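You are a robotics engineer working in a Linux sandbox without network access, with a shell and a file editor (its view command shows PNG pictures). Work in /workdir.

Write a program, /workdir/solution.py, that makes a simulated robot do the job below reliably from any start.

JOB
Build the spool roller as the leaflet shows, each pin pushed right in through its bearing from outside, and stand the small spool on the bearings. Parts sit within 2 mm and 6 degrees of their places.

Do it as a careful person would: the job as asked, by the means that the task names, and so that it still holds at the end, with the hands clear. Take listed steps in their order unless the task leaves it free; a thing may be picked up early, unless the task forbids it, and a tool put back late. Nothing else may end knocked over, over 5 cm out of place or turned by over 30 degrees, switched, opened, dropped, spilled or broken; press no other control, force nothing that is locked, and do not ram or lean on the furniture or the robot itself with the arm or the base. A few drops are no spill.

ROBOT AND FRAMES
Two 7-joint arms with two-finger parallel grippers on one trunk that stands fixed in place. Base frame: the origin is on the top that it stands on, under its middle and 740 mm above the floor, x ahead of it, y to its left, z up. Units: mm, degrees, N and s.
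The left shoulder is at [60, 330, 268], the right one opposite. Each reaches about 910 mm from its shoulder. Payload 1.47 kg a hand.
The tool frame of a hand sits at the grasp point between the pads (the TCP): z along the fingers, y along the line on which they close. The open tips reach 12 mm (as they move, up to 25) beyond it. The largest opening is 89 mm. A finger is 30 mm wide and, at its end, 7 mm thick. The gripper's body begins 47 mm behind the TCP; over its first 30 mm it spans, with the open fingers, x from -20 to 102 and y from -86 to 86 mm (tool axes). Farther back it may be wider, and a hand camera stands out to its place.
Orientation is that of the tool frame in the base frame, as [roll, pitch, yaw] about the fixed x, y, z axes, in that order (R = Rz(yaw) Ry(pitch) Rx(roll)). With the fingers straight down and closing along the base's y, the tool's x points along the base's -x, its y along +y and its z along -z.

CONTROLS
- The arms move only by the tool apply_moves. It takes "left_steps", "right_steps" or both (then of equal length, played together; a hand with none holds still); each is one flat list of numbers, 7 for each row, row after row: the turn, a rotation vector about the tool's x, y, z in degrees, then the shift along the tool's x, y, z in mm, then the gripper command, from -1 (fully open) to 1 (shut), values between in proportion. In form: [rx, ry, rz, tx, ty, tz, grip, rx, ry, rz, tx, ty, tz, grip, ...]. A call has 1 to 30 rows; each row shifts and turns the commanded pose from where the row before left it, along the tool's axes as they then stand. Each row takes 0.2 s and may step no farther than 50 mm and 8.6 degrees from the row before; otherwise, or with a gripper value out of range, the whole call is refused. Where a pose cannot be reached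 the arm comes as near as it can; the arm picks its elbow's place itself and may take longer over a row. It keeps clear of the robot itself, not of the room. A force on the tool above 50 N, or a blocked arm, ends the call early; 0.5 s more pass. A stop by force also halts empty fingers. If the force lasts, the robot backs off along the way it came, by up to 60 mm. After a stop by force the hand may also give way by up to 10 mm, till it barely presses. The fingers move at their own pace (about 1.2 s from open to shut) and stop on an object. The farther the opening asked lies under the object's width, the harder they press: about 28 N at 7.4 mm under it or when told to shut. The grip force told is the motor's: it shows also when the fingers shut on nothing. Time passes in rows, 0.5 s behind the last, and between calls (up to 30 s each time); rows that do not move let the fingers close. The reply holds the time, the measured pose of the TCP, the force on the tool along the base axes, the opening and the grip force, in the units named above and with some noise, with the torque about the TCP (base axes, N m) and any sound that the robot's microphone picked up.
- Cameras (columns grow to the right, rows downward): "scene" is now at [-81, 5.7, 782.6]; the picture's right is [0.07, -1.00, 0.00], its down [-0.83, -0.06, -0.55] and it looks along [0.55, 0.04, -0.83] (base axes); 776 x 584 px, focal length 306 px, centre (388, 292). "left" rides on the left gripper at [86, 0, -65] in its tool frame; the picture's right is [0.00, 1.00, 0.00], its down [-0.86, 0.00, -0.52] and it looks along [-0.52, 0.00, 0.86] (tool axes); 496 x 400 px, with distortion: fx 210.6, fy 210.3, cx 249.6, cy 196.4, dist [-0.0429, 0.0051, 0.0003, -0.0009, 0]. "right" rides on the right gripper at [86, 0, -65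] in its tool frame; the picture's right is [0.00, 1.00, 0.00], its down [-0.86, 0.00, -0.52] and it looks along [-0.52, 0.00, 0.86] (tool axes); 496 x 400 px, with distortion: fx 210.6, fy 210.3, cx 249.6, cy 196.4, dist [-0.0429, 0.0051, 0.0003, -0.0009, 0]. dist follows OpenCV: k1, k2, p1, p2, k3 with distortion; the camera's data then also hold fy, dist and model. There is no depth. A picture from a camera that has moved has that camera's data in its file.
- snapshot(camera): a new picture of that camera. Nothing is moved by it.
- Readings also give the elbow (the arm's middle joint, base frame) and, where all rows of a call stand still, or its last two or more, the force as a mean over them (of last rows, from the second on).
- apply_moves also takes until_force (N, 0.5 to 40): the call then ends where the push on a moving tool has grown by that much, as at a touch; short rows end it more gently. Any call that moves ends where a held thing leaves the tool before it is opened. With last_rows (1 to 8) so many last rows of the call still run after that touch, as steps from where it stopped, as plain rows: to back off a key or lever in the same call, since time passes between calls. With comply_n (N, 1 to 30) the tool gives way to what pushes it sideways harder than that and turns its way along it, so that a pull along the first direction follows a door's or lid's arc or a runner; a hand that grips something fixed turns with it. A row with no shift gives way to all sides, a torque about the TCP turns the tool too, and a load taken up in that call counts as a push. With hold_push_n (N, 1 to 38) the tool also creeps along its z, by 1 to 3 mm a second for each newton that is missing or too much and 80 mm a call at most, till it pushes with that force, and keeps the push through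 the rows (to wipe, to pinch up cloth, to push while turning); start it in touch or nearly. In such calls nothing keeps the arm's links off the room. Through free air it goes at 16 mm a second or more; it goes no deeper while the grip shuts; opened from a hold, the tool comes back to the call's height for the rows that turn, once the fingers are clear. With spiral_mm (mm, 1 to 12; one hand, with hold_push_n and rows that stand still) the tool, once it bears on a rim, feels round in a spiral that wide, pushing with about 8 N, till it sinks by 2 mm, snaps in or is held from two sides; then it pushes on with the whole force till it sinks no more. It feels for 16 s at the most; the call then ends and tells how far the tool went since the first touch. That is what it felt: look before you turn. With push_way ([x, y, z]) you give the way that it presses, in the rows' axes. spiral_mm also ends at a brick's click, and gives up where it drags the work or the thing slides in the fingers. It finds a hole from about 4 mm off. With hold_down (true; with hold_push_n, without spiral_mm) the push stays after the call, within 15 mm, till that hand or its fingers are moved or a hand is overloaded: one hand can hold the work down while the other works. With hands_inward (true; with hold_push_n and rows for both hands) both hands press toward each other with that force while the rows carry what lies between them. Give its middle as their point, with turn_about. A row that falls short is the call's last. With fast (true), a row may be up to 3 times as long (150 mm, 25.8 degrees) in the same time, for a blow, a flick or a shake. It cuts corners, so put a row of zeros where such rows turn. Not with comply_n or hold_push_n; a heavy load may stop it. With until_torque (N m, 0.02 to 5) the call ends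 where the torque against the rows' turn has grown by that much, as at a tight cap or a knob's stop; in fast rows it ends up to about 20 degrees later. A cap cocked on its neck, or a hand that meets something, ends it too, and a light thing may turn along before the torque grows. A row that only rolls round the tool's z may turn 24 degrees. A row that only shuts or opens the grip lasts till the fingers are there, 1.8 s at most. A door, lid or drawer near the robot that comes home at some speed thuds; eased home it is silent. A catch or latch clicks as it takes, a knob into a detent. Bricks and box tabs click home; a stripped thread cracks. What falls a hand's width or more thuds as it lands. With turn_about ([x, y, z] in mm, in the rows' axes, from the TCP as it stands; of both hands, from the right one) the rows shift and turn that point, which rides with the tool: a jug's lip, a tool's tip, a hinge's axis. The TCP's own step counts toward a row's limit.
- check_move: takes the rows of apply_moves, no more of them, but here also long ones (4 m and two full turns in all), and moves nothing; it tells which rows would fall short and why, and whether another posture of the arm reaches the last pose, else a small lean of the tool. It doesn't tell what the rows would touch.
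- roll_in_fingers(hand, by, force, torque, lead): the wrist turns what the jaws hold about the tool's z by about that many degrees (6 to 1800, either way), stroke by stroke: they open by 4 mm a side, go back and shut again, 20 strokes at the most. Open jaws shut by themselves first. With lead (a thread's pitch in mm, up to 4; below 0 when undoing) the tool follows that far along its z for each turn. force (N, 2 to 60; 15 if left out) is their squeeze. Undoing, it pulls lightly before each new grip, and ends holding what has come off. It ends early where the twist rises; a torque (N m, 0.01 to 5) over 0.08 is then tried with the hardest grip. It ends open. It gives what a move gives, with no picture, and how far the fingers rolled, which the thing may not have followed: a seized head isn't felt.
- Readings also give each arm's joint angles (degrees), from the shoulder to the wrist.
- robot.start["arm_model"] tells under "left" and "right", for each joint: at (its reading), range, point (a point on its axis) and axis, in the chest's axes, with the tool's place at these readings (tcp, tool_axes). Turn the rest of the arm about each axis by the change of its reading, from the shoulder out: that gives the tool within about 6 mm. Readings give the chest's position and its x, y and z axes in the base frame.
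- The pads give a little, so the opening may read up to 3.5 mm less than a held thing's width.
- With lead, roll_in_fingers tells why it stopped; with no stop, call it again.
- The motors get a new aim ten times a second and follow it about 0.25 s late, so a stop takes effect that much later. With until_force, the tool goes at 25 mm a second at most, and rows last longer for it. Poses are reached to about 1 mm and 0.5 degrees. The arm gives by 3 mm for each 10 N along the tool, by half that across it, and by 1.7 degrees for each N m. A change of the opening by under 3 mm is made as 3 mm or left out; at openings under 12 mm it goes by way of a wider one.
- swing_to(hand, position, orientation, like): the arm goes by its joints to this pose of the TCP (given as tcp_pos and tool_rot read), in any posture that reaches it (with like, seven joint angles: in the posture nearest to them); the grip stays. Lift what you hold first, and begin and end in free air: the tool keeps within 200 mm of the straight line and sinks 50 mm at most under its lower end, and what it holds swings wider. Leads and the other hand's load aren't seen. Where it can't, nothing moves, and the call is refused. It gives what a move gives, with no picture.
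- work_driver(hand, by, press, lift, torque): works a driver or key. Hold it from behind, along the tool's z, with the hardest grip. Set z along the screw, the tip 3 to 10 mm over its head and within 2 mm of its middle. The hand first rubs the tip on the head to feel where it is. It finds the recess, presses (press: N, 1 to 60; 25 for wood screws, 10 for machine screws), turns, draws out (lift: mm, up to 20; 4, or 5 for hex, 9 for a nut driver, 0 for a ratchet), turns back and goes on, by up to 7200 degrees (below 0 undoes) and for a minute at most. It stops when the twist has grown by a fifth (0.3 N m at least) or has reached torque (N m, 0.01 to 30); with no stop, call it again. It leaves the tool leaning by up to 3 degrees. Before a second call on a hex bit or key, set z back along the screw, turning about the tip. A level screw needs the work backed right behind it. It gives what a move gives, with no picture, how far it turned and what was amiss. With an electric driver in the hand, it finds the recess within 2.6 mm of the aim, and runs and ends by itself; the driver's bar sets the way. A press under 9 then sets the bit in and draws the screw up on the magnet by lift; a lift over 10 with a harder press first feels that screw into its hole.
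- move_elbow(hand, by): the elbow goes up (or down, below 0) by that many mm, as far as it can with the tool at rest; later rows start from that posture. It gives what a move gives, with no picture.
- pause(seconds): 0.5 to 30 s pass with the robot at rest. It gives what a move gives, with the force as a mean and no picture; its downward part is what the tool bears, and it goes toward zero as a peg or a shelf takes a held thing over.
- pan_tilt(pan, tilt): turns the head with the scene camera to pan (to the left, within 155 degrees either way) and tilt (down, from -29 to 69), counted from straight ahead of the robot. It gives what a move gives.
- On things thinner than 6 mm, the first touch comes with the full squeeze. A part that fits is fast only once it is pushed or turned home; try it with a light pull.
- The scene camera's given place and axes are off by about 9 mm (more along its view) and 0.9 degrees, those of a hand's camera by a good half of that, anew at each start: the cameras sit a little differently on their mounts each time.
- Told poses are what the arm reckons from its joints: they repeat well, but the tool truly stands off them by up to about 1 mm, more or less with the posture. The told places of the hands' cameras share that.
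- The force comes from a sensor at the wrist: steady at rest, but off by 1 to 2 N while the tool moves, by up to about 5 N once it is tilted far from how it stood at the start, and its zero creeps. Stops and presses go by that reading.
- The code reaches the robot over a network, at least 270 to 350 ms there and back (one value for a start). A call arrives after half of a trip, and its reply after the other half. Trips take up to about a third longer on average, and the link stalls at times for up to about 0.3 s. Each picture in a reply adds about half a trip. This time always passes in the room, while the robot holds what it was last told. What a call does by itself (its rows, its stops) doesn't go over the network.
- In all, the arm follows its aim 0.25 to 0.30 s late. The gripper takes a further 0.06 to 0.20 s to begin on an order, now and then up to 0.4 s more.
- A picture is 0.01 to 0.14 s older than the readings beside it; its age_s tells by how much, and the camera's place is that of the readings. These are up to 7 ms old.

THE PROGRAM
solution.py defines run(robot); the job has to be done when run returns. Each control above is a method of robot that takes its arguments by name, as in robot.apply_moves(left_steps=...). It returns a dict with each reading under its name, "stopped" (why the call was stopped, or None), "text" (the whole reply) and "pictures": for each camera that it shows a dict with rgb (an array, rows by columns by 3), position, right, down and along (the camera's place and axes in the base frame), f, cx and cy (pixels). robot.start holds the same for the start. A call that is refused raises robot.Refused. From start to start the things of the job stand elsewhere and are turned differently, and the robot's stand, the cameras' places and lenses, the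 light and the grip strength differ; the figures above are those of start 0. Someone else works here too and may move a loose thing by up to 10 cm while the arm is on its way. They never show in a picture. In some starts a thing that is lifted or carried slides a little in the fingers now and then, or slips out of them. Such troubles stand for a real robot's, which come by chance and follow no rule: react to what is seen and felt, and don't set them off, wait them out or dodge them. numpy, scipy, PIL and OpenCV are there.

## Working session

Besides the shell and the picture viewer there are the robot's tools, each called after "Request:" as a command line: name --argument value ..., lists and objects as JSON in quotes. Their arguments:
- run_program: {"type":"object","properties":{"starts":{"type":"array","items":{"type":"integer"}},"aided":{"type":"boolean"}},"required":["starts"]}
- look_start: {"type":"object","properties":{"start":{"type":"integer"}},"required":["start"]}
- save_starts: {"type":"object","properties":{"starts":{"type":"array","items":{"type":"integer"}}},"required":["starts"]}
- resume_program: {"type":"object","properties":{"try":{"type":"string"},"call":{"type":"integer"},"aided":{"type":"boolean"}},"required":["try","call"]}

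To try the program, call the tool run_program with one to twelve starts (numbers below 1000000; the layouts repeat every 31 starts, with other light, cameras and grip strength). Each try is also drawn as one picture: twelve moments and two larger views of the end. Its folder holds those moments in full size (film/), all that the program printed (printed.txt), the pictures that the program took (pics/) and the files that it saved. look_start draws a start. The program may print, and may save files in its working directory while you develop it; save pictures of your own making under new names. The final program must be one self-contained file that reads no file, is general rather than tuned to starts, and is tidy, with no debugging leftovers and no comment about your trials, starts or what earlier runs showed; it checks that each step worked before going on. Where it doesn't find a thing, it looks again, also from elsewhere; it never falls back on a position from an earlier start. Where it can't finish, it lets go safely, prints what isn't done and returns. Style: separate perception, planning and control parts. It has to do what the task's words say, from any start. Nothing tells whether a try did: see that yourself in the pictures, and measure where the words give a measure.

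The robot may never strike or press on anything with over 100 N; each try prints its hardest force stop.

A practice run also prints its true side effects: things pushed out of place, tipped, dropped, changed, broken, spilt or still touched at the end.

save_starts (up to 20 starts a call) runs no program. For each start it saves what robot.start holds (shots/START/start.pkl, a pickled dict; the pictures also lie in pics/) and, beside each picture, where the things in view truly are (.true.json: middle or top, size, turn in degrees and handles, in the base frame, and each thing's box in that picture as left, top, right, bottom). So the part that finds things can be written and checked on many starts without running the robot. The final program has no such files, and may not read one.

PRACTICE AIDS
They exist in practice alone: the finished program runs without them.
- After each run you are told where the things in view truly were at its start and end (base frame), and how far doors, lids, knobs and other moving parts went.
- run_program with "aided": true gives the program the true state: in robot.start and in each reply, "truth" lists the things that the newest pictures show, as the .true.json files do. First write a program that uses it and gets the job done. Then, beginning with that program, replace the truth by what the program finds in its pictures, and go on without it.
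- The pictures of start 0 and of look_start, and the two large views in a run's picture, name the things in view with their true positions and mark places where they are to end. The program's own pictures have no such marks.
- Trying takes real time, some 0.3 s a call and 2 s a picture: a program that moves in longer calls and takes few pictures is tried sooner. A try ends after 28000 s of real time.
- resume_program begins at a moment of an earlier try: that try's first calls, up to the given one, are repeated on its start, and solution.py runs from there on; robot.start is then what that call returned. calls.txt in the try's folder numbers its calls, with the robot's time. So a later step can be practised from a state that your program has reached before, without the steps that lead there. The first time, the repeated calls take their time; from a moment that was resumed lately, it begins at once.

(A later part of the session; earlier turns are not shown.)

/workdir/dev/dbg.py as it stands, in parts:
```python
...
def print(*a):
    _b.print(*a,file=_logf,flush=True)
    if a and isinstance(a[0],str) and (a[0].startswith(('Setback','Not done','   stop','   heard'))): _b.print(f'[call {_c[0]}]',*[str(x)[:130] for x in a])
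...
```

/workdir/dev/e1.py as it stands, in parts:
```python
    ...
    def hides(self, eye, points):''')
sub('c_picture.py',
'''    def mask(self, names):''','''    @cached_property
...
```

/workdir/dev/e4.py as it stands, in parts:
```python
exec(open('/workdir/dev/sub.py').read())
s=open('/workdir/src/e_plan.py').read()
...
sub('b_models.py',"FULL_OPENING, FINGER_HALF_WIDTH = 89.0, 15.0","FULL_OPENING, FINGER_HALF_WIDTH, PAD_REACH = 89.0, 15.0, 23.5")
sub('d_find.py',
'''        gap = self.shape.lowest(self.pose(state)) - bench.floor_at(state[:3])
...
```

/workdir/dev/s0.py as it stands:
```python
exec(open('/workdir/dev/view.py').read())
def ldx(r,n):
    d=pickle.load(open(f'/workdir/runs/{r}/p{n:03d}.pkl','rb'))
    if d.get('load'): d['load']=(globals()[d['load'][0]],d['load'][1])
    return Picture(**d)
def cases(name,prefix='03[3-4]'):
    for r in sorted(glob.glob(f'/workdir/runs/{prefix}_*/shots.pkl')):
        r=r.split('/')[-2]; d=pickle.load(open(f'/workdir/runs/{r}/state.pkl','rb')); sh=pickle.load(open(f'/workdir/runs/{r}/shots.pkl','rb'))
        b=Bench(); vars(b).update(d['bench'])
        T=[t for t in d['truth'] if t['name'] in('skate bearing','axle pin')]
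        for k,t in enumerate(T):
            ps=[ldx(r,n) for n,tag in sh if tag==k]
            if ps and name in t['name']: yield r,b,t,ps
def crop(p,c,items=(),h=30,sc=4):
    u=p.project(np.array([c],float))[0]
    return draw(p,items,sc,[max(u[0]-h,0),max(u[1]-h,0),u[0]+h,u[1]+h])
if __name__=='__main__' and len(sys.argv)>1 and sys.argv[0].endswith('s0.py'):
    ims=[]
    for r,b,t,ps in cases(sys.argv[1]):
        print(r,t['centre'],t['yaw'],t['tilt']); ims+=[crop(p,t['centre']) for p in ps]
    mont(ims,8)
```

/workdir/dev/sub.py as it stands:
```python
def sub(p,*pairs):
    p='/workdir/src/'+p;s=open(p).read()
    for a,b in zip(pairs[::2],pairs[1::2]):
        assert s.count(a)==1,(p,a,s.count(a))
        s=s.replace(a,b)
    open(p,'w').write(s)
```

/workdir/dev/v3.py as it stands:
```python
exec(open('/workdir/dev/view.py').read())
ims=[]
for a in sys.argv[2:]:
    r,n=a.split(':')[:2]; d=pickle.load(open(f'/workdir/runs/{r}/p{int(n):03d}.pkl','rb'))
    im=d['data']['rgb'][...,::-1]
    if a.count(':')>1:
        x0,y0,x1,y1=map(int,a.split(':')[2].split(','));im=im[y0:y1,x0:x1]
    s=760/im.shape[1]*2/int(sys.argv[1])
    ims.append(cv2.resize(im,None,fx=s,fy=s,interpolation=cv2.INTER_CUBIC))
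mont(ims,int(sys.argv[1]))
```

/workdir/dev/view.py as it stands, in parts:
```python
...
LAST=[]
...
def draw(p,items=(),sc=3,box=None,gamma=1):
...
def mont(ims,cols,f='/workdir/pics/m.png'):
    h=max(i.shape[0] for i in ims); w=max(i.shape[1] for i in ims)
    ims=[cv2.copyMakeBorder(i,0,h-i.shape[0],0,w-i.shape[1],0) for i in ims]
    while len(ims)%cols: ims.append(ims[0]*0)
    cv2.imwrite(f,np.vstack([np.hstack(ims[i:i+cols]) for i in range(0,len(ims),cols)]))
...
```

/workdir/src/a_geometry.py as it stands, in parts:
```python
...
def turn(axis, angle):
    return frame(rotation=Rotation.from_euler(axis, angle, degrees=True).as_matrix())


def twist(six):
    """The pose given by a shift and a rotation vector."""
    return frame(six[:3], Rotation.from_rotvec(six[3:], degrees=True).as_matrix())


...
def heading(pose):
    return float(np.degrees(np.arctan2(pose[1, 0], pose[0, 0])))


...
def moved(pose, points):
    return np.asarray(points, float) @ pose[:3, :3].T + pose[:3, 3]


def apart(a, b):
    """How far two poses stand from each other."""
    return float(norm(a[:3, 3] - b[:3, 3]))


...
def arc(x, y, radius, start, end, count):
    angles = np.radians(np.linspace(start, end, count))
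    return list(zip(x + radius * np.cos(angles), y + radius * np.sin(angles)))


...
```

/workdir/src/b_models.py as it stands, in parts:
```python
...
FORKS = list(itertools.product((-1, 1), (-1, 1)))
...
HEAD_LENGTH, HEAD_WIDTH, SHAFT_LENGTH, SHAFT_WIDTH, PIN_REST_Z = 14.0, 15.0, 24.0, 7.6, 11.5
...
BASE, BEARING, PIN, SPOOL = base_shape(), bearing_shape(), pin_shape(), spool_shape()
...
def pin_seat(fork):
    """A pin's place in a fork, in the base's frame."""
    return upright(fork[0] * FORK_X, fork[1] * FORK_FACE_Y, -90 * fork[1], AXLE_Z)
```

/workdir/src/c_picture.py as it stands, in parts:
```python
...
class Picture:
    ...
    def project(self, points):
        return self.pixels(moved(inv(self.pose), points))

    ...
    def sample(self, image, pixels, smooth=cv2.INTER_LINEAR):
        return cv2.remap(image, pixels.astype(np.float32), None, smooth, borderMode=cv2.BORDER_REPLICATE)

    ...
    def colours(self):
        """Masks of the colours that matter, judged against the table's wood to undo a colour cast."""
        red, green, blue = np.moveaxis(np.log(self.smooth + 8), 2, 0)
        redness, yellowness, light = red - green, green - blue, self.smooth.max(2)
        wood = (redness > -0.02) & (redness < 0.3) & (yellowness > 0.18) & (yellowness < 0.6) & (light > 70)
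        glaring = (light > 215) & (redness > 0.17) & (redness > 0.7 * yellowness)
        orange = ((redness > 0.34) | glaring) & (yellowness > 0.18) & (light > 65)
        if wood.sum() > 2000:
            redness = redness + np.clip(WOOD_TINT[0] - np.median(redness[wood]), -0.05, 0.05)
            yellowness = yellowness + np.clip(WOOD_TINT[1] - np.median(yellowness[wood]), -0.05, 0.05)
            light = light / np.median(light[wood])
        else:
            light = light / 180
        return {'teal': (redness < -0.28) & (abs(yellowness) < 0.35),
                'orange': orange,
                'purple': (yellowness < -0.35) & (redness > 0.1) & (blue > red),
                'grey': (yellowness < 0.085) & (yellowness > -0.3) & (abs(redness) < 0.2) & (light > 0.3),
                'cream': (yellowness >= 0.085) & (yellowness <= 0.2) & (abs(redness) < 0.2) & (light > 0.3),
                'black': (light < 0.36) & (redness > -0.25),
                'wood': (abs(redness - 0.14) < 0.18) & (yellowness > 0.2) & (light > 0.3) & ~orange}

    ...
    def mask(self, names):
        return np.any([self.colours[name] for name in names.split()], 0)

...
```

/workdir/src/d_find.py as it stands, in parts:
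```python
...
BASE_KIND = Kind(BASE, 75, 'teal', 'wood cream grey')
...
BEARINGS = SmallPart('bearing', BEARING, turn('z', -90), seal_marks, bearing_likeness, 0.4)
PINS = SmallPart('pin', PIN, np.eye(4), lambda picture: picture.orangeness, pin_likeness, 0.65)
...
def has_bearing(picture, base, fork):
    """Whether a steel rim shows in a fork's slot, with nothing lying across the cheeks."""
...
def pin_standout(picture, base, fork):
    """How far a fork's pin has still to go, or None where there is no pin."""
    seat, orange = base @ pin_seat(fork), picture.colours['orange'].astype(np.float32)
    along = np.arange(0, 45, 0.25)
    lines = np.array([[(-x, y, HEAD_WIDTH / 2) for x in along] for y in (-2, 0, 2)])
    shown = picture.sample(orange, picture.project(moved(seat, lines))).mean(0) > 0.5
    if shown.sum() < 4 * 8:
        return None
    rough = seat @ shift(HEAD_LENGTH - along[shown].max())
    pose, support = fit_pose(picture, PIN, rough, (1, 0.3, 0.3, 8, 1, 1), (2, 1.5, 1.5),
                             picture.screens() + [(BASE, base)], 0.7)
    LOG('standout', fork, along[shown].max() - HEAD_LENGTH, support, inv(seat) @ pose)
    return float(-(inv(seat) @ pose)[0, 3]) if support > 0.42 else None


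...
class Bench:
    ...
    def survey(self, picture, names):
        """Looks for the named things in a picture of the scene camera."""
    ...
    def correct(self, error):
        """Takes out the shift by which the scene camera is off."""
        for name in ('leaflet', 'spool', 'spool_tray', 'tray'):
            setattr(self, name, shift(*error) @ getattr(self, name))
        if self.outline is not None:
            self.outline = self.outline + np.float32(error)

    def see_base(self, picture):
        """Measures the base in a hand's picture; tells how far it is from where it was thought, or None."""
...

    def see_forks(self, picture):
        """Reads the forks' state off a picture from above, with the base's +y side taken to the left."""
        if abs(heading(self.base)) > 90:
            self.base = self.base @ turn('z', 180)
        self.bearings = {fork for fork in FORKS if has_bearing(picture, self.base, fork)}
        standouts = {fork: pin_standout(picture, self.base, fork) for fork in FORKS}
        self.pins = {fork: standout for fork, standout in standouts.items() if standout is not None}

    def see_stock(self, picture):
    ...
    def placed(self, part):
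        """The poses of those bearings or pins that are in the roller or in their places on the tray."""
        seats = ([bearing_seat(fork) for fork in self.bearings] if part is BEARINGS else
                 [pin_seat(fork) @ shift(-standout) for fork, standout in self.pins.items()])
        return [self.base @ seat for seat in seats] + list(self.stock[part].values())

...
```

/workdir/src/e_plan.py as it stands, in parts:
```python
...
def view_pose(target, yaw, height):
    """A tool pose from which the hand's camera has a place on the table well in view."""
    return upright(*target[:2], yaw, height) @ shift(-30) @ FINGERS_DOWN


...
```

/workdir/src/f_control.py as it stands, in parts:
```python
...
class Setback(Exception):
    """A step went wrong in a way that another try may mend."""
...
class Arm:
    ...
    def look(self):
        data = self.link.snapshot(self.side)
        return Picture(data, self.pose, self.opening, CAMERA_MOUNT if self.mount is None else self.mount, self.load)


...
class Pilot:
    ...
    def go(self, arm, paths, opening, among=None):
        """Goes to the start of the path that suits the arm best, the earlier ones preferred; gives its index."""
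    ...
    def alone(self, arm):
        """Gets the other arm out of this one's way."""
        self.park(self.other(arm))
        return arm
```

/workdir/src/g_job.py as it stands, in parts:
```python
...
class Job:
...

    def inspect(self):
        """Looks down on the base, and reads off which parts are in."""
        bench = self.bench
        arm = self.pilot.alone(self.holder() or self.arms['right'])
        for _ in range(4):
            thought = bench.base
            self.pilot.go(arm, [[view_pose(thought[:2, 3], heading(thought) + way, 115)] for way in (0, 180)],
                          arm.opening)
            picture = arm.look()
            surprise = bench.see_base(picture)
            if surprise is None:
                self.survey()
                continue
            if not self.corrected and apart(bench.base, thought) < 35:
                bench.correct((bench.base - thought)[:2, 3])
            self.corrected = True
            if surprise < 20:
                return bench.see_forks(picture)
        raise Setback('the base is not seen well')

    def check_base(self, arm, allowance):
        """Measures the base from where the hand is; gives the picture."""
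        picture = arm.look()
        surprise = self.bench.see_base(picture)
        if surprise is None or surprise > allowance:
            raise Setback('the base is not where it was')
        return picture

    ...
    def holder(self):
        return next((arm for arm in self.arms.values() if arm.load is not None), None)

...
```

```bash
cd /workdir && sed -n 163,176p runs/037_start46/log.txt | grep -v pocket | cut -c1-120; grep -n -A12 "p20\] TRAY" runs/037_start50/log.txt | tail -4;  awk '/p20\] TRAY/{f=1} /p25\] TRAY/{f=0} f' runs/037_start50/log.txt | grep -v "pocket\|racked\|teal" | cut -c1-150; grep "p44\]" runs/037_start51/log.txt | cut -c1-150; python dev/v3.py 3 037_start46:32 037_start46:34 037_start51:44:150,60,400,260 037_start50:21 037_start50:25 037_start56:49
```

```text
== fetch_pin [['left', 'right']] t 281.9 call 174
   [p33] route right [ 454.34 -209.76  200.    179.93    5.15    0.  ] [ 16.97  -9.05  -0.03 131.6   -0.    57.45  13.65
   [p34] TRAY_KIND 0.98 0.97 [ 444.41 -210.53   -0.     -0.18   -0.38   93.2 ]
   [p34] racked pin 0.90 0.82 [ 0.28  0.06  0.    0.    0.   -0.06]
   [p34] racked pin 0.88 0.82 [ 0.36  0.28  0.    0.    0.   -0.3 ]
   [p34] racked pin 0.89 0.93 [-0.32 -0.45  0.    0.    0.   -0.34]
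   [p34] racked pin 0.00 0.07 [ 0.53 -2.65  0.    0.    0.   -6.23]
== fetch_stray [['left', 'right']] t 285.9 call 177
== find_stray [] t 285.9 call 177
   [p34] route right [ 458.91 -292.37  150.    180.      0.      0.  ] [  5.41  -6.97  -0.04 138.41  -0.    48.56   5.35
98-   [p20] route right [ 394.23 -236.57   97.5   132.23  122.13    0.  ] [ 15.66 -10.46  -0.02 152.27  -0.    38.19 -69.81] [ 0 40]
99-   [p21] bearing 0.62 [-0.83 -6.19  0.    0.    0.    0.27]
100-   [p21] grasp [-0.56 -0.15  0.    0.    0.   -0.15] 7.20 [0.2 0.3 0.1]
101-   [p21] route right [ 526.45   42.66  102.64 -173.88  -46.13   -0.18] [38.63 31.7   0.   94.6   0.06 53.54  8.87] [40 40]
   [p20] TRAY_KIND 0.98 0.97 [ 446.29 -212.62    0.06   -0.24    0.1    85.45]
   [p20] route right [ 394.23 -236.57   97.5   132.23  122.13    0.  ] [ 15.66 -10.46  -0.02 152.27  -0.    38.19 -69.81] [ 0 40]
   [p21] bearing 0.62 [-0.83 -6.19  0.    0.    0.    0.27]
   [p21] grasp [-0.56 -0.15  0.    0.    0.   -0.15] 7.20 [0.2 0.3 0.1]
   [p21] route right [ 526.45   42.66  102.64 -173.88  -46.13   -0.18] [38.63 31.7   0.   94.6   0.06 53.54  8.87] [40 40]
   [p22] BASE_KIND 0.84 0.98 [482.05  41.28  -0.01   0.21  -0.13  29.83]
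   [p23] BASE_KIND 0.84 0.96 [481.97  41.48   0.21   0.15  -0.1   29.87]
   [p23] bearing in 0.00 [ 0.43 -0.12  6.45  0.28 -0.17 -0.47]
== inspect [] t 199.4 call 123
   [p23] route right [455.95  26.53 115.   173.92  46.39   0.  ] [ 41.99  19.42   0.04 111.34  -0.01  49.23  12.15] [0 0]
   [p24] BASE_KIND 0.79 0.95 [482.27  41.36   0.13  -0.    -0.12  29.65]
== fit_bearing [(1, 1)] t 202.4 call 126
== fetch_bearing [] t 202.4 call 126
   [p24] route right [ 456.26 -213.41  200.    179.86   -7.14   -0.  ] [ 16.46  -8.87  -0.03 131.38  -0.    57.49  20.97] [0 0]
   [p44] BASE_KIND 0.81 0.94 [505.43 -14.64   0.65   0.71   0.12 150.23]
   [p44] teal in slot (-1, -1) 0.00 1.00
   [p44] teal in slot (-1, 1) 0.00 1.00
   [p44] teal in slot (1, -1) 0.00 1.00
   [p44] teal in slot (1, 1) 0.00 1.00
   [p44] standout (1, 1) -1.00 0.72 [ 1.54 -0.35 -0.23 10.14  0.38 -0.43]
   [p44] route right [ 471.08 -307.33  200.    179.82   -7.96   -0.  ] [  3.15  -9.13  -0.03 131.68  -0.01  57.45   8.19] [0 0]
```

View /workdir/pics/m.png

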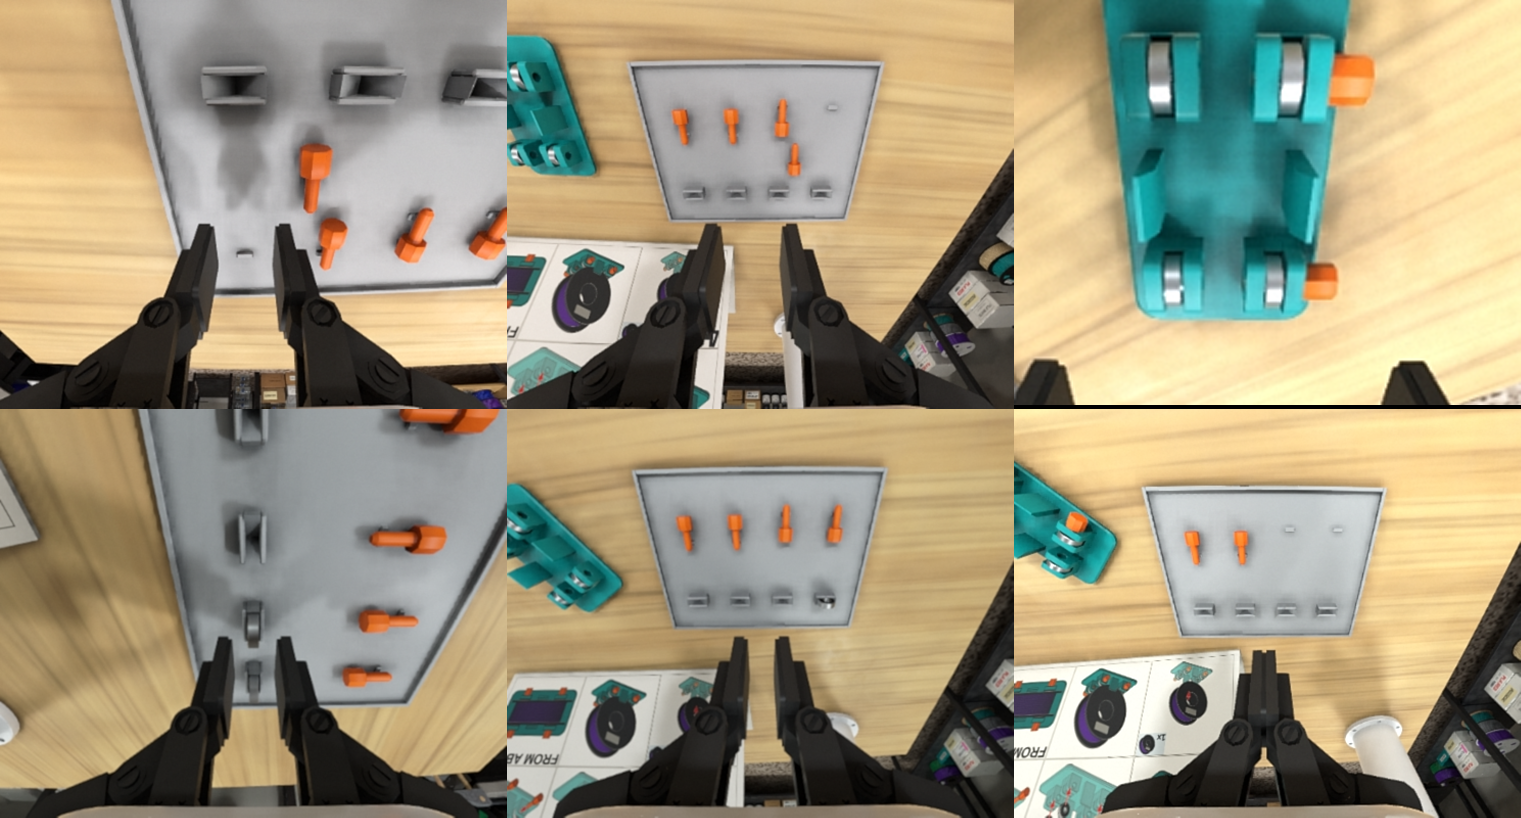

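```bash
cd /workdir && cat > /tmp/t.py <<'E'
exec(open('/workdir/dev/s0.py').read().split("if __name__")[0])
p=ldx('037_start51',44)
b=twist([505.43,-14.64,0.65,0.71,0.12,150.23])@turn('z',180)
m=np.dstack([p.mask('teal'),p.mask('wood'),p.mask('orange')]).astype(np.uint8)*255
mont([draw(p,[(PIN,b@pin_seat((x,1))) for x in (-1,1)],5,[270,70,360,220]),cv2.resize(m[70:220,270:360],None,fx=5,fy=5,interpolation=0)],2)
for u,v in ((315,90),(315,95),(315,100),(315,105),(315,110),(350,100),(350,150),(300,195),(300,200)):
    c=p.smooth[v,u]; l=np.log(c+8); print(u,v,c,l[0]-l[1],l[1]-l[2])
E
python /tmp/t.py
```

```text
315 90 [252.38 124.78  44.6 ] 0.6734495 0.92604613
315 95 [253.63 127.19  40.21] 0.6602292 1.0312495
315 100 [255.   184.48 113.  ] 0.31214 0.4642024
315 105 [255.   188.98 119.33] 0.28902817 0.436306
315 110 [247.76 142.06  53.24] 0.53318405 0.8961582
350 100 [253.44 223.45 166.48] 0.12185097 0.28256655
350 150 [253.76 224.56 169.39] 0.11825657 0.27079964
300 195 [179.7   78.47  28.61] 0.7749901 0.85959077
300 200 [254.89 161.5   86.03] 0.4388733 0.58924246
```

View /workdir/pics/m.png

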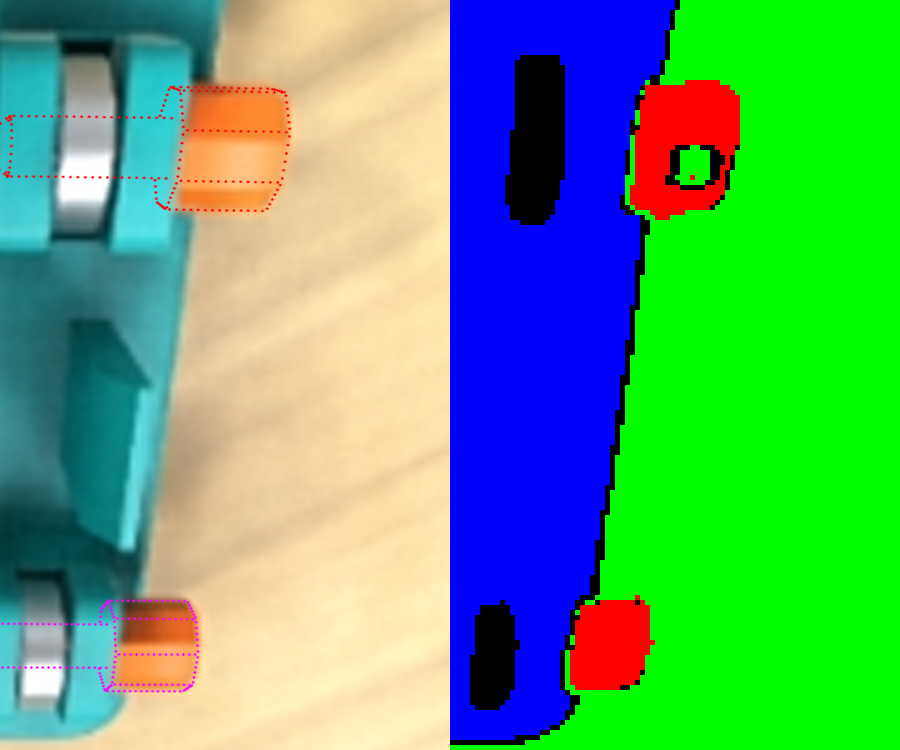

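```bash
cd /workdir && cat > /tmp/e5.py <<'E'
exec(open('/workdir/dev/sub.py').read())
sub('c_picture.py',
'''        glaring = (light > 215) & (redness > 0.17) & (redness > 0.7 * yellowness)
''','''        glaring = (light > 215) & (redness > 0.17) & (redness > 0.7 * yellowness) | (light > 250) & (redness > 0.25)
''')
sub('d_find.py',
'''[[(-x, y, HEAD_WIDTH / 2) for x in along] for y in (-2, 0, 2)])
    shown = picture.sample(orange, picture.project(moved(seat, lines))).mean(0) > 0.5
''','''[[(-x, y, z) for x in along] for y, z in arc(0, 0, HEAD_WIDTH / 2, 50, 130, 5)])
    shown = picture.sample(orange, picture.project(moved(seat, lines))).mean(0) > 0.5
''',
'''        """Reads the forks' state off a picture from above, with the base's +y side taken to the left."""
        if abs(heading(self.base)) > 90:
            self.base = self.base @ turn('z', 180)
        self.bearings = {fork for fork in FORKS if has_bearing(picture, self.base, fork)}
        standouts = {fork: pin_standout(picture, self.base, fork) for fork in FORKS}
        self.pins = {fork: standout for fork, standout in standouts.items() if standout is not None}
''','''        """Reads the forks' state off pictures from above, with the base's +y side taken to the left."""
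        if abs(heading(self.base)) > 90:
            self.base = self.base @ turn('z', 180)
        views = list(itertools.product(pictures, FORKS))
        self.bearings = {fork for picture, fork in views if has_bearing(picture, self.base, fork)}
        standouts = [(fork, pin_standout(picture, self.base, fork)) for picture, fork in views]
        self.pins = {fork: standout for fork, standout in standouts if standout is not None}
''',
'def see_forks(self, picture):','def see_forks(self, pictures):')
s=open('/workdir/src/g_job.py').read()
a=s.index('    def inspect(self):'); b=s.index('    def check_base(')
s=s[:a]+'''    def view_base(self, arm, yaws):
        """A picture of the base from above, with the hand at one of these angles to it."""
        bench = self.bench
        for _ in range(4):
            thought = bench.base
            self.pilot.go(arm, [[view_pose(thought[:2, 3], heading(thought) + yaw, 115)] for yaw in yaws], arm.opening)
            picture = arm.look()
            surprise = bench.see_base(picture)
            if surprise is None:
                self.survey()
                continue
            if not self.corrected and apart(bench.base, thought) < 35:
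                bench.correct((bench.base - thought)[:2, 3])
            self.corrected = True
            if surprise < 20:
                return picture
        raise Setback('the base is not seen well')

    def inspect(self):
        """Reads off which parts are in the base; looks from its other end as well where one seems to be gone."""
        bench, arm = self.bench, self.pilot.alone(self.holder() or self.arms['right'])
        picture = self.view_base(arm, (0, 180))
        bench.see_forks([picture])
        accounted = len(bench.placed(BEARINGS)) + len(bench.placed(PINS)) + (arm.load is not None)
        if 0 < accounted < 2 * len(FORKS):
            base, opposite = bench.base, heading(arm.pose) - heading(bench.base) + 180
            with suppress(NoWay):
                second = self.view_base(arm, opposite + np.array([0, 25, -25]))
                bench.see_forks([picture, second] if apart(base, bench.base) < 3 else [second])

'''+s[b:]
open('/workdir/src/g_job.py','w').write(s)
E
python /tmp/e5.py; cat > /tmp/t.py <<'E'
exec(open('/workdir/dev/s0.py').read().split("if __name__")[0])
import re
# standouts old against new, in all inspection pictures
D=[];miss=0
for f in sorted(glob.glob('/workdir/runs/037*/log.txt')+glob.glob('/workdir/runs/030*/log.txt')):
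    r=f.split('/')[-2]; txt=open(f).read()
    for n in sorted({int(x) for x in re.findall(r'\[p(\d+)\] teal in slot',txt)}):
        base=twist(np.array(re.findall(rf'\[p{n}\] BASE_KIND \S+ \S+ \[(.*)\]',txt)[-1].split(),float))
        if abs(heading(base))>90: base=base@turn('z',180)
        old={eval(m[0]):-float(m[1].split()[0]) for m in re.findall(rf'\[p{n}\] standout (\(.*?\)) \S+ \S+ \[(.*)\]',txt)}
        p=ldx(r,n)
        for fk in FORKS:
            s=pin_standout(p,base,fk)
            if (s is None)!=(fk not in old): print(r,n,fk,s,old.get(fk))
            elif s is not None:
                D.append((s,old[fk],LAST[3]))
                if abs(s-old[fk])>0.4 or s>0.7 or s<-1: print('  ',r,n,fk,round(s,2),old[fk],round(LAST[3],2))
D=np.array(D); print(len(D),np.percentile(D[:,2],[0,2,10,50]))
E
python /tmp/t.py
```

```text
   030_start1 35 (-1, -1) 1.14 1.13 0.87
   030_start1 45 (-1, 1) 1.08 1.08 0.83
   030_start10 39 (-1, -1) 0.92 0.92 0.89
   030_start10 49 (-1, -1) 0.99 0.99 0.81
   030_start10 49 (-1, 1) 0.87 0.87 0.82
   030_start12 39 (-1, -1) 0.9 0.9 0.9
   030_start13 36 (-1, -1) 0.84 0.84 0.81
   030_start13 39 (1, 1) 0.9 0.89 0.76
   030_start13 44 (1, 1) 1.11 1.13 0.73
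   030_start13 49 (-1, -1) 1.29 1.29 0.93
   030_start14 37 (-1, -1) 1.01 1.01 0.86
   030_start14 47 (-1, 1) 0.8 0.8 0.82
   030_start2 33 (-1, -1) 1.23 1.22 0.85
   030_start2 52 (-1, 1) 1.19 1.2 0.8
   030_start6 41 (-1, -1) 1.0 0.99 0.87
   030_start6 51 (-1, 1) 0.95 0.93 0.91
   030_start7 47 (1, 1) 4.91 4.92 0.74
   030_start8 47 (-1, 1) 1.0 1.01 0.87
   030_start9 45 (1, -1) 0.03 -2.38 0.61
   030_start9 61 (-1, 1) 1.05 1.06 0.57
   030_start9 68 (-1, 1) 0.96 0.96 0.79
   030_start9 75 (-1, 1) 1.12 1.13 0.75
   030_start9 75 (1, -1) 0.04 -4.95 0.84
   037_start46 47 (-1, -1) 1.01 1.04 0.85
   037_start46 57 (-1, 1) 0.73 0.73 0.92
   037_start47 48 (1, 1) 0.73 0.73 0.9
   037_start47 53 (-1, -1) 0.84 0.82 0.75
   037_start48 52 (1, 1) 0.82 0.82 0.88
   037_start50 44 (1, -1) 1.07 1.06 0.86
037_start51 44 (-1, 1) -0.0015027822729507534 None
   037_start51 44 (1, 1) 0.07 -1.54 0.93
   037_start51 92 (1, 1) 0.73 0.73 0.83
   037_start51 97 (-1, -1) 1.13 1.14 0.93
   037_start56 34 (-1, -1) 4.32 4.31 0.81
   037_start56 41 (1, -1) 3.88 3.89 0.84
   037_start56 42 (1, -1) 3.95 3.95 0.79
   037_start56 43 (1, -1) 3.93 3.93 0.8
   037_start56 44 (1, -1) 3.97 3.97 0.8
   037_start56 45 (1, -1) 3.96 3.95 0.83
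   037_start56 46 (1, -1) 3.94 3.94 0.79
   037_start56 47 (1, -1) 3.92 3.92 0.8
   037_start56 48 (1, -1) 3.9 0.07 0.79
   037_start56 51 (1, -1) 3.94 3.94 0.8
   037_start58 112 (-1, -1) 0.98 0.9 0.81
   037_start58 122 (-1, 1) 0.71 0.7 0.83
227 [0.57 0.66 0.74 0.85]
```

```bash
cd /workdir && grep "p4[78]\] standout\|p51\] standout" runs/037_start56/log.txt; grep standout runs/030_start2/log.txt | cut -c1-70; grep standout runs/030_start13/log.txt | cut -c1-70; python dev/v3.py 2 037_start56:48:140,60,340,240 037_start56:47:140,60,340,240
```

```text
   [p47] standout (-1, -1) -0.50 0.89 [-0.07  0.   -0.13  9.47  0.13 -0.39]
   [p47] standout (1, -1) 4.00 0.79 [-3.92 -0.26 -0.03  4.16  0.07  0.6 ]
   [p48] standout (-1, -1) -0.75 0.89 [-0.05 -0.04 -0.14  9.33  0.16 -0.54]
   [p48] standout (1, -1) -1.50 0.68 [-0.07 -0.22  0.02  4.05 -0.3   0.76]
   [p51] standout (-1, -1) 0.25 0.85 [-0.08 -0.1  -0.12  9.45 -0.06 -0.63]
   [p51] standout (1, -1) 4.50 0.80 [-3.94 -0.37 -0.05  3.79 -0.09  1.11]
   [p33] standout (-1, -1) 1.50 0.84 [-1.22 -0.19 -0.14  5.41  0.4  -0
   [p35] standout (-1, -1) 0.25 0.85 [-0.16 -0.07 -0.04  6.57  0.31 -0
   [p40] standout (-1, -1) 0.00 0.80 [-0.17 -0.14 -0.12  9.2   0.13 -0
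   [p40] standout (1, -1) -0.25 0.71 [-0.09 -0.14 -0.03 -5.36 -0.23  0
   [p47] standout (-1, -1) 0.25 0.85 [-0.12 -0.15 -0.08  9.43  0.29 -0
   [p47] standout (-1, 1) 0.50 0.82 [-0.15  0.29 -0.16 -0.07 -0.28 -0.
   [p47] standout (1, -1) 0.25 0.81 [ -0.04  -0.14   0.02 -12.05  -0.2
   [p52] standout (-1, -1) 0.00 0.88 [ 0.26 -0.05  0.08  9.58 -0.27 -0
   [p52] standout (-1, 1) 1.50 0.79 [-1.2   0.11 -0.04 -8.47  0.24  0.
   [p52] standout (1, -1) 0.25 0.82 [ -0.31  -0.17   0.03 -14.04   0.0
   [p52] standout (1, 1) 0.00 0.85 [-0.13  0.24 -0.   -2.34  0.06 -0. 
   [p31] standout (-1, -1) 0.25 0.88 [-0.08 -0.05 -0.01  7.17  0.08 -0
   [p36] standout (-1, -1) 1.00 0.81 [-0.84 -0.17 -0.08  8.49  0.36 -0
   [p36] standout (1, -1) 0.50 0.77 [ -0.23  -0.13  -0.01 -11.2   -0.1
   [p39] standout (-1, 1) 0.50 0.73 [-0.03 -0.16 -0.01 -8.21 -0.2   0.
   [p39] standout (1, 1) 1.50 0.76 [-0.89 -0.31 -0.21 11.86  0.25 -0.9
   [p44] standout (-1, -1) 0.50 0.94 [-0.32 -0.14 -0.06 -7.44  0.    0
   [p44] standout (-1, 1) 0.50 0.79 [-0.21  0.03 -0.01 -8.63  0.19  0.
   [p44] standout (1, 1) 1.25 0.73 [-1.13  0.05  0.03 11.05 -0.13 -0.5
   [p49] standout (-1, -1) 1.50 0.93 [-1.29 -0.06  0.01 -9.34  0.06  0
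   [p49] standout (-1, 1) 0.50 0.82 [ -0.18   0.1   -0.04 -11.67   0.2
   [p49] standout (1, -1) 0.25 0.66 [-0.07  0.03 -0.04 -7.76 -0.46  0.
   [p49] standout (1, 1) 0.00 0.78 [-0.   -0.03  0.1   8.48 -0.56 -0.3
   [p51] standout (-1, -1) 0.25 0.92 [ -0.07  -0.08  -0.03 -10.34   0.
   [p51] standout (-1, 1) 0.50 0.84 [ -0.02   0.11  -0.04 -10.93   0.0
   [p51] standout (1, -1) 0.00 0.73 [-0.08 -0.02 -0.07 -9.73 -0.27 -0.
   [p51] standout (1, 1) 0.25 0.76 [-0.26  0.03  0.04 10.82 -0.17 -0.4
```

View /workdir/pics/m.png

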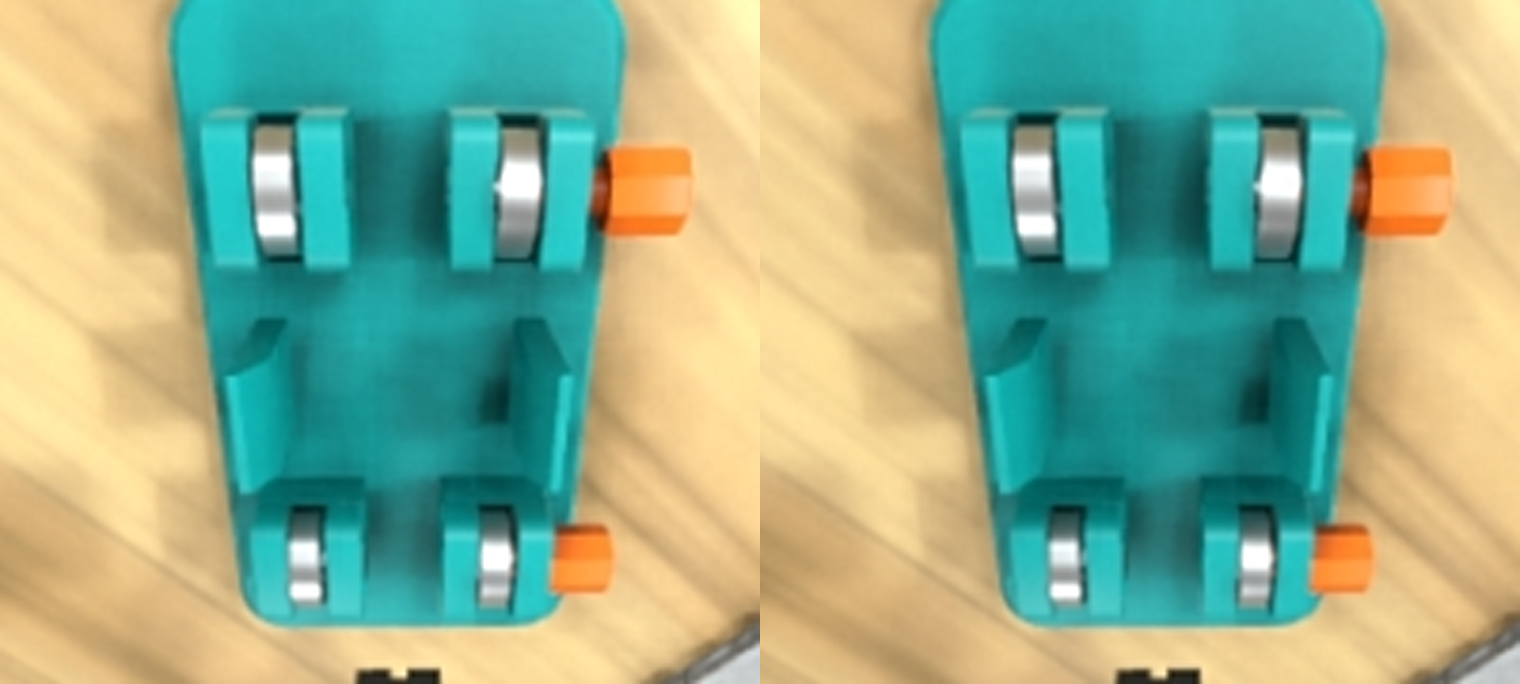

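```bash
cd /workdir && ls && ls dev runs | head -150 && wc -l src/*.py && cat dev/mk.sh && cat dev/dbg.py && cat dev/sl.sh
```

```text
bak
dev
pics
runs
shots
solution.py
src
start0
tab.py
dev:
c1.py
c2.py
crop.py
dbg.py
drop.py
e1.py
e10.py
e11.py
e12.py
e2.py
e3.py
e4.py
e5.py
e6.py
e7.py
e8.py
e9.py
exp_common.py
f1.py
f2.py
f3.py
fit0.py
h1.py
h2.py
h3.py
h4.py
h5.py
h6.py
kin0.py
lib0.py
m1.py
mk.sh
mont.py
pr.py
press.py
r1.py
r2.py
r3.py
s0.py
s1.py
sl.sh
small.py
sub.py
t1.py
t2.py
t3.py
t4.py
v1.py
v2.py
v3.py
view.py
w1.py
w2.py
w3.py
w4.py
w5.py
w6.py
x1.pkl
x2.pkl

runs:
002_start1
004_start2
005_start21
006_start21
007_start21
008_start21
009_start21
010_start21
011_start21
013_start21
014_start21
015_start21
016_start21
017_start21
018_start21
019_start21
020_start21
021_start21
022_start21
023_start21
024_start21
025_start1
026_start21
027_start21
028_start0
028_start1
028_start2
028_start3
029_start1
030_start1
030_start10
030_start12
030_start13
030_start14
030_start2
030_start4
030_start5
030_start6
030_start7
030_start8
030_start9
031_start10
032_start22
032_start5
033_start0
033_start17
033_start23
033_start26
033_start29
033_start5
034_start23
035_start23
036_start29
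037_start46
037_start47
037_start48
037_start49
037_start50
037_start51
037_start53
037_start54
037_start55
037_start56
037_start57
037_start58
   166 src/a_geometry.py
   122 src/b_models.py
   194 src/c_picture.py
   447 src/d_find.py
   408 src/e_plan.py
   225 src/f_control.py
   579 src/g_job.py
  2141 total
cd /workdir; cat src/[a-z]_*.py dev/dbg.py $1 > solution.py; python -c "import ast;ast.parse(open(\"solution.py\").read())"
import pickle as _pk,sys,linecache
np.set_printoptions(precision=2,suppress=True,linewidth=170)
_n=[0]
import builtins as _b
_logf=open('log.txt','w')
def print(*a):
    _b.print(*a,file=_logf,flush=True)
    if a and isinstance(a[0],str) and (a[0].startswith(('Setback','Not done','   stop','   heard'))): _b.print(f'[call {_c[0]}]',*[str(x)[:130] for x in a])
def _wrap_look():
    old=Picture.__init__
    def init(self,data,tool=None,opening=None,mount=None,load=None):
        old(self,data,tool,opening,mount,load)
        _n[0]+=1; self.n=_n[0]
        if mount is CAMERA_MOUNT and sys._getframe(1).f_lineno and 'camera_mount' in linecache.getline(sys._getframe(1).f_code.co_filename,sys._getframe(1).f_lineno): _n[0]-=1; return
        if SAVE: _pk.dump(dict(data=data,tool=tool,opening=opening,mount=mount,load=None if load is None else ([k for k in ('PIN','SPOOL','BEARING') if globals()[k] is load[0]][0],load[1])),open(f'p{_n[0]:03d}.pkl','wb'))
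    Picture.__init__=init
SAVE=True
_wrap_look()
def six(T): return np.r_[T[:3,3],rotation_vector(T)].round(2)
_TR=[None]
def truths(reply):
    T={}
    for t in reply.get('truth',[]): T.setdefault(t['name'],[]).append(t)
    return T

def LOG(*a):
    def f(x):
        if isinstance(x,np.ndarray): return str(six(x) if x.shape==(4,4) and (x[3]==(0,0,0,1)).all() else x.round(2))
        if isinstance(x,(float,np.floating)): return f'{x:.2f}'
        if isinstance(x,Kind): return [k for k,v in globals().items() if v is x and k.endswith('KIND')][0]
        return str(x)
    print(f'   [p{_n[0]}]',*map(f,a))

def _trace():
    for name in ('inspect','move_base','fetch_bearing','fit_bearing','fetch_pin','fit_pin','press_again','fetch_spool','stand_spool','survey','recover','fetch_stray','put_down','find_stray'):
        def make(name,old):
            def f(self,*a,**k):
                print('==',name,[x for x in a if isinstance(x,(tuple,list))],'t',self.link.reply['time_s'],'call',_c[0]);return old(self,*a,**k)
            return f
        if hasattr(Job,name): setattr(Job,name,make(name,getattr(Job,name)))
    oc,os_=Link.call,Link.snapshot
    def call(self,*a,**k):
        _c[0]+=1;r=oc(self,*a,**k)
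        if r and 'on the row' not in r: print('   stop',_c[0],r)
        for l in self.reply['text'].split('\n'):
            if 'sound' in l.lower() or 'heard' in l: print('   heard',_c[0],l[:150])
        return r
    def snap(self,c):
        self.call('pause',seconds=0.5); full=self.robot.snapshot(camera=c); _c[0]+=1
        if 'truth' in full: _pk.dump(full['truth'],open(f't{_n[0]+1:03d}.pkl','wb')); _TR[0]=full['truth']
        return full['pictures'][c]
    Link.call,Link.snapshot=call,snap
_c=[0]
_trace()

def _truth_log():
    old=SmallPart.measure
    def measure(self,pictures,place,bench):
        r=old(self,pictures,place,bench)
        T=[t for t in (_TR[0] or []) if self.name in t['name'] and norm(np.array(t['centre'][:2])-place[:2])<30]
        print('      measured',None if r is None else r.round(1),'truth',[(t['centre'],t['yaw'],t['tilt']) for t in T])
        return r
    SmallPart.measure=measure
_truth_log()
_run=run
def run(robot):
    if 'scene' not in robot.start.get('pictures',{}):
        robot.start['pictures']=robot.snapshot(camera='scene')['pictures']; _c[0]+=1
    _run(robot)
grep -v "route\|KIND\|pocket\|racked\|teal in\|press \|standout\|suspects\|^ \[\|^== inspect\|^== recover\|^== fetch\|^== find\|mount\|closer\|leaflet\| base 0\| tray 0\|\] spool 0... \[\|held pin 0.\(0\|1\|2\). \[[ -]*0. *0. *-\?[01]" runs/$1/log.txt | sed 's/  */ /g; s/stray \([0-9.]* [0-9.]*\).*/stray \1/' | cut -c1-150
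```

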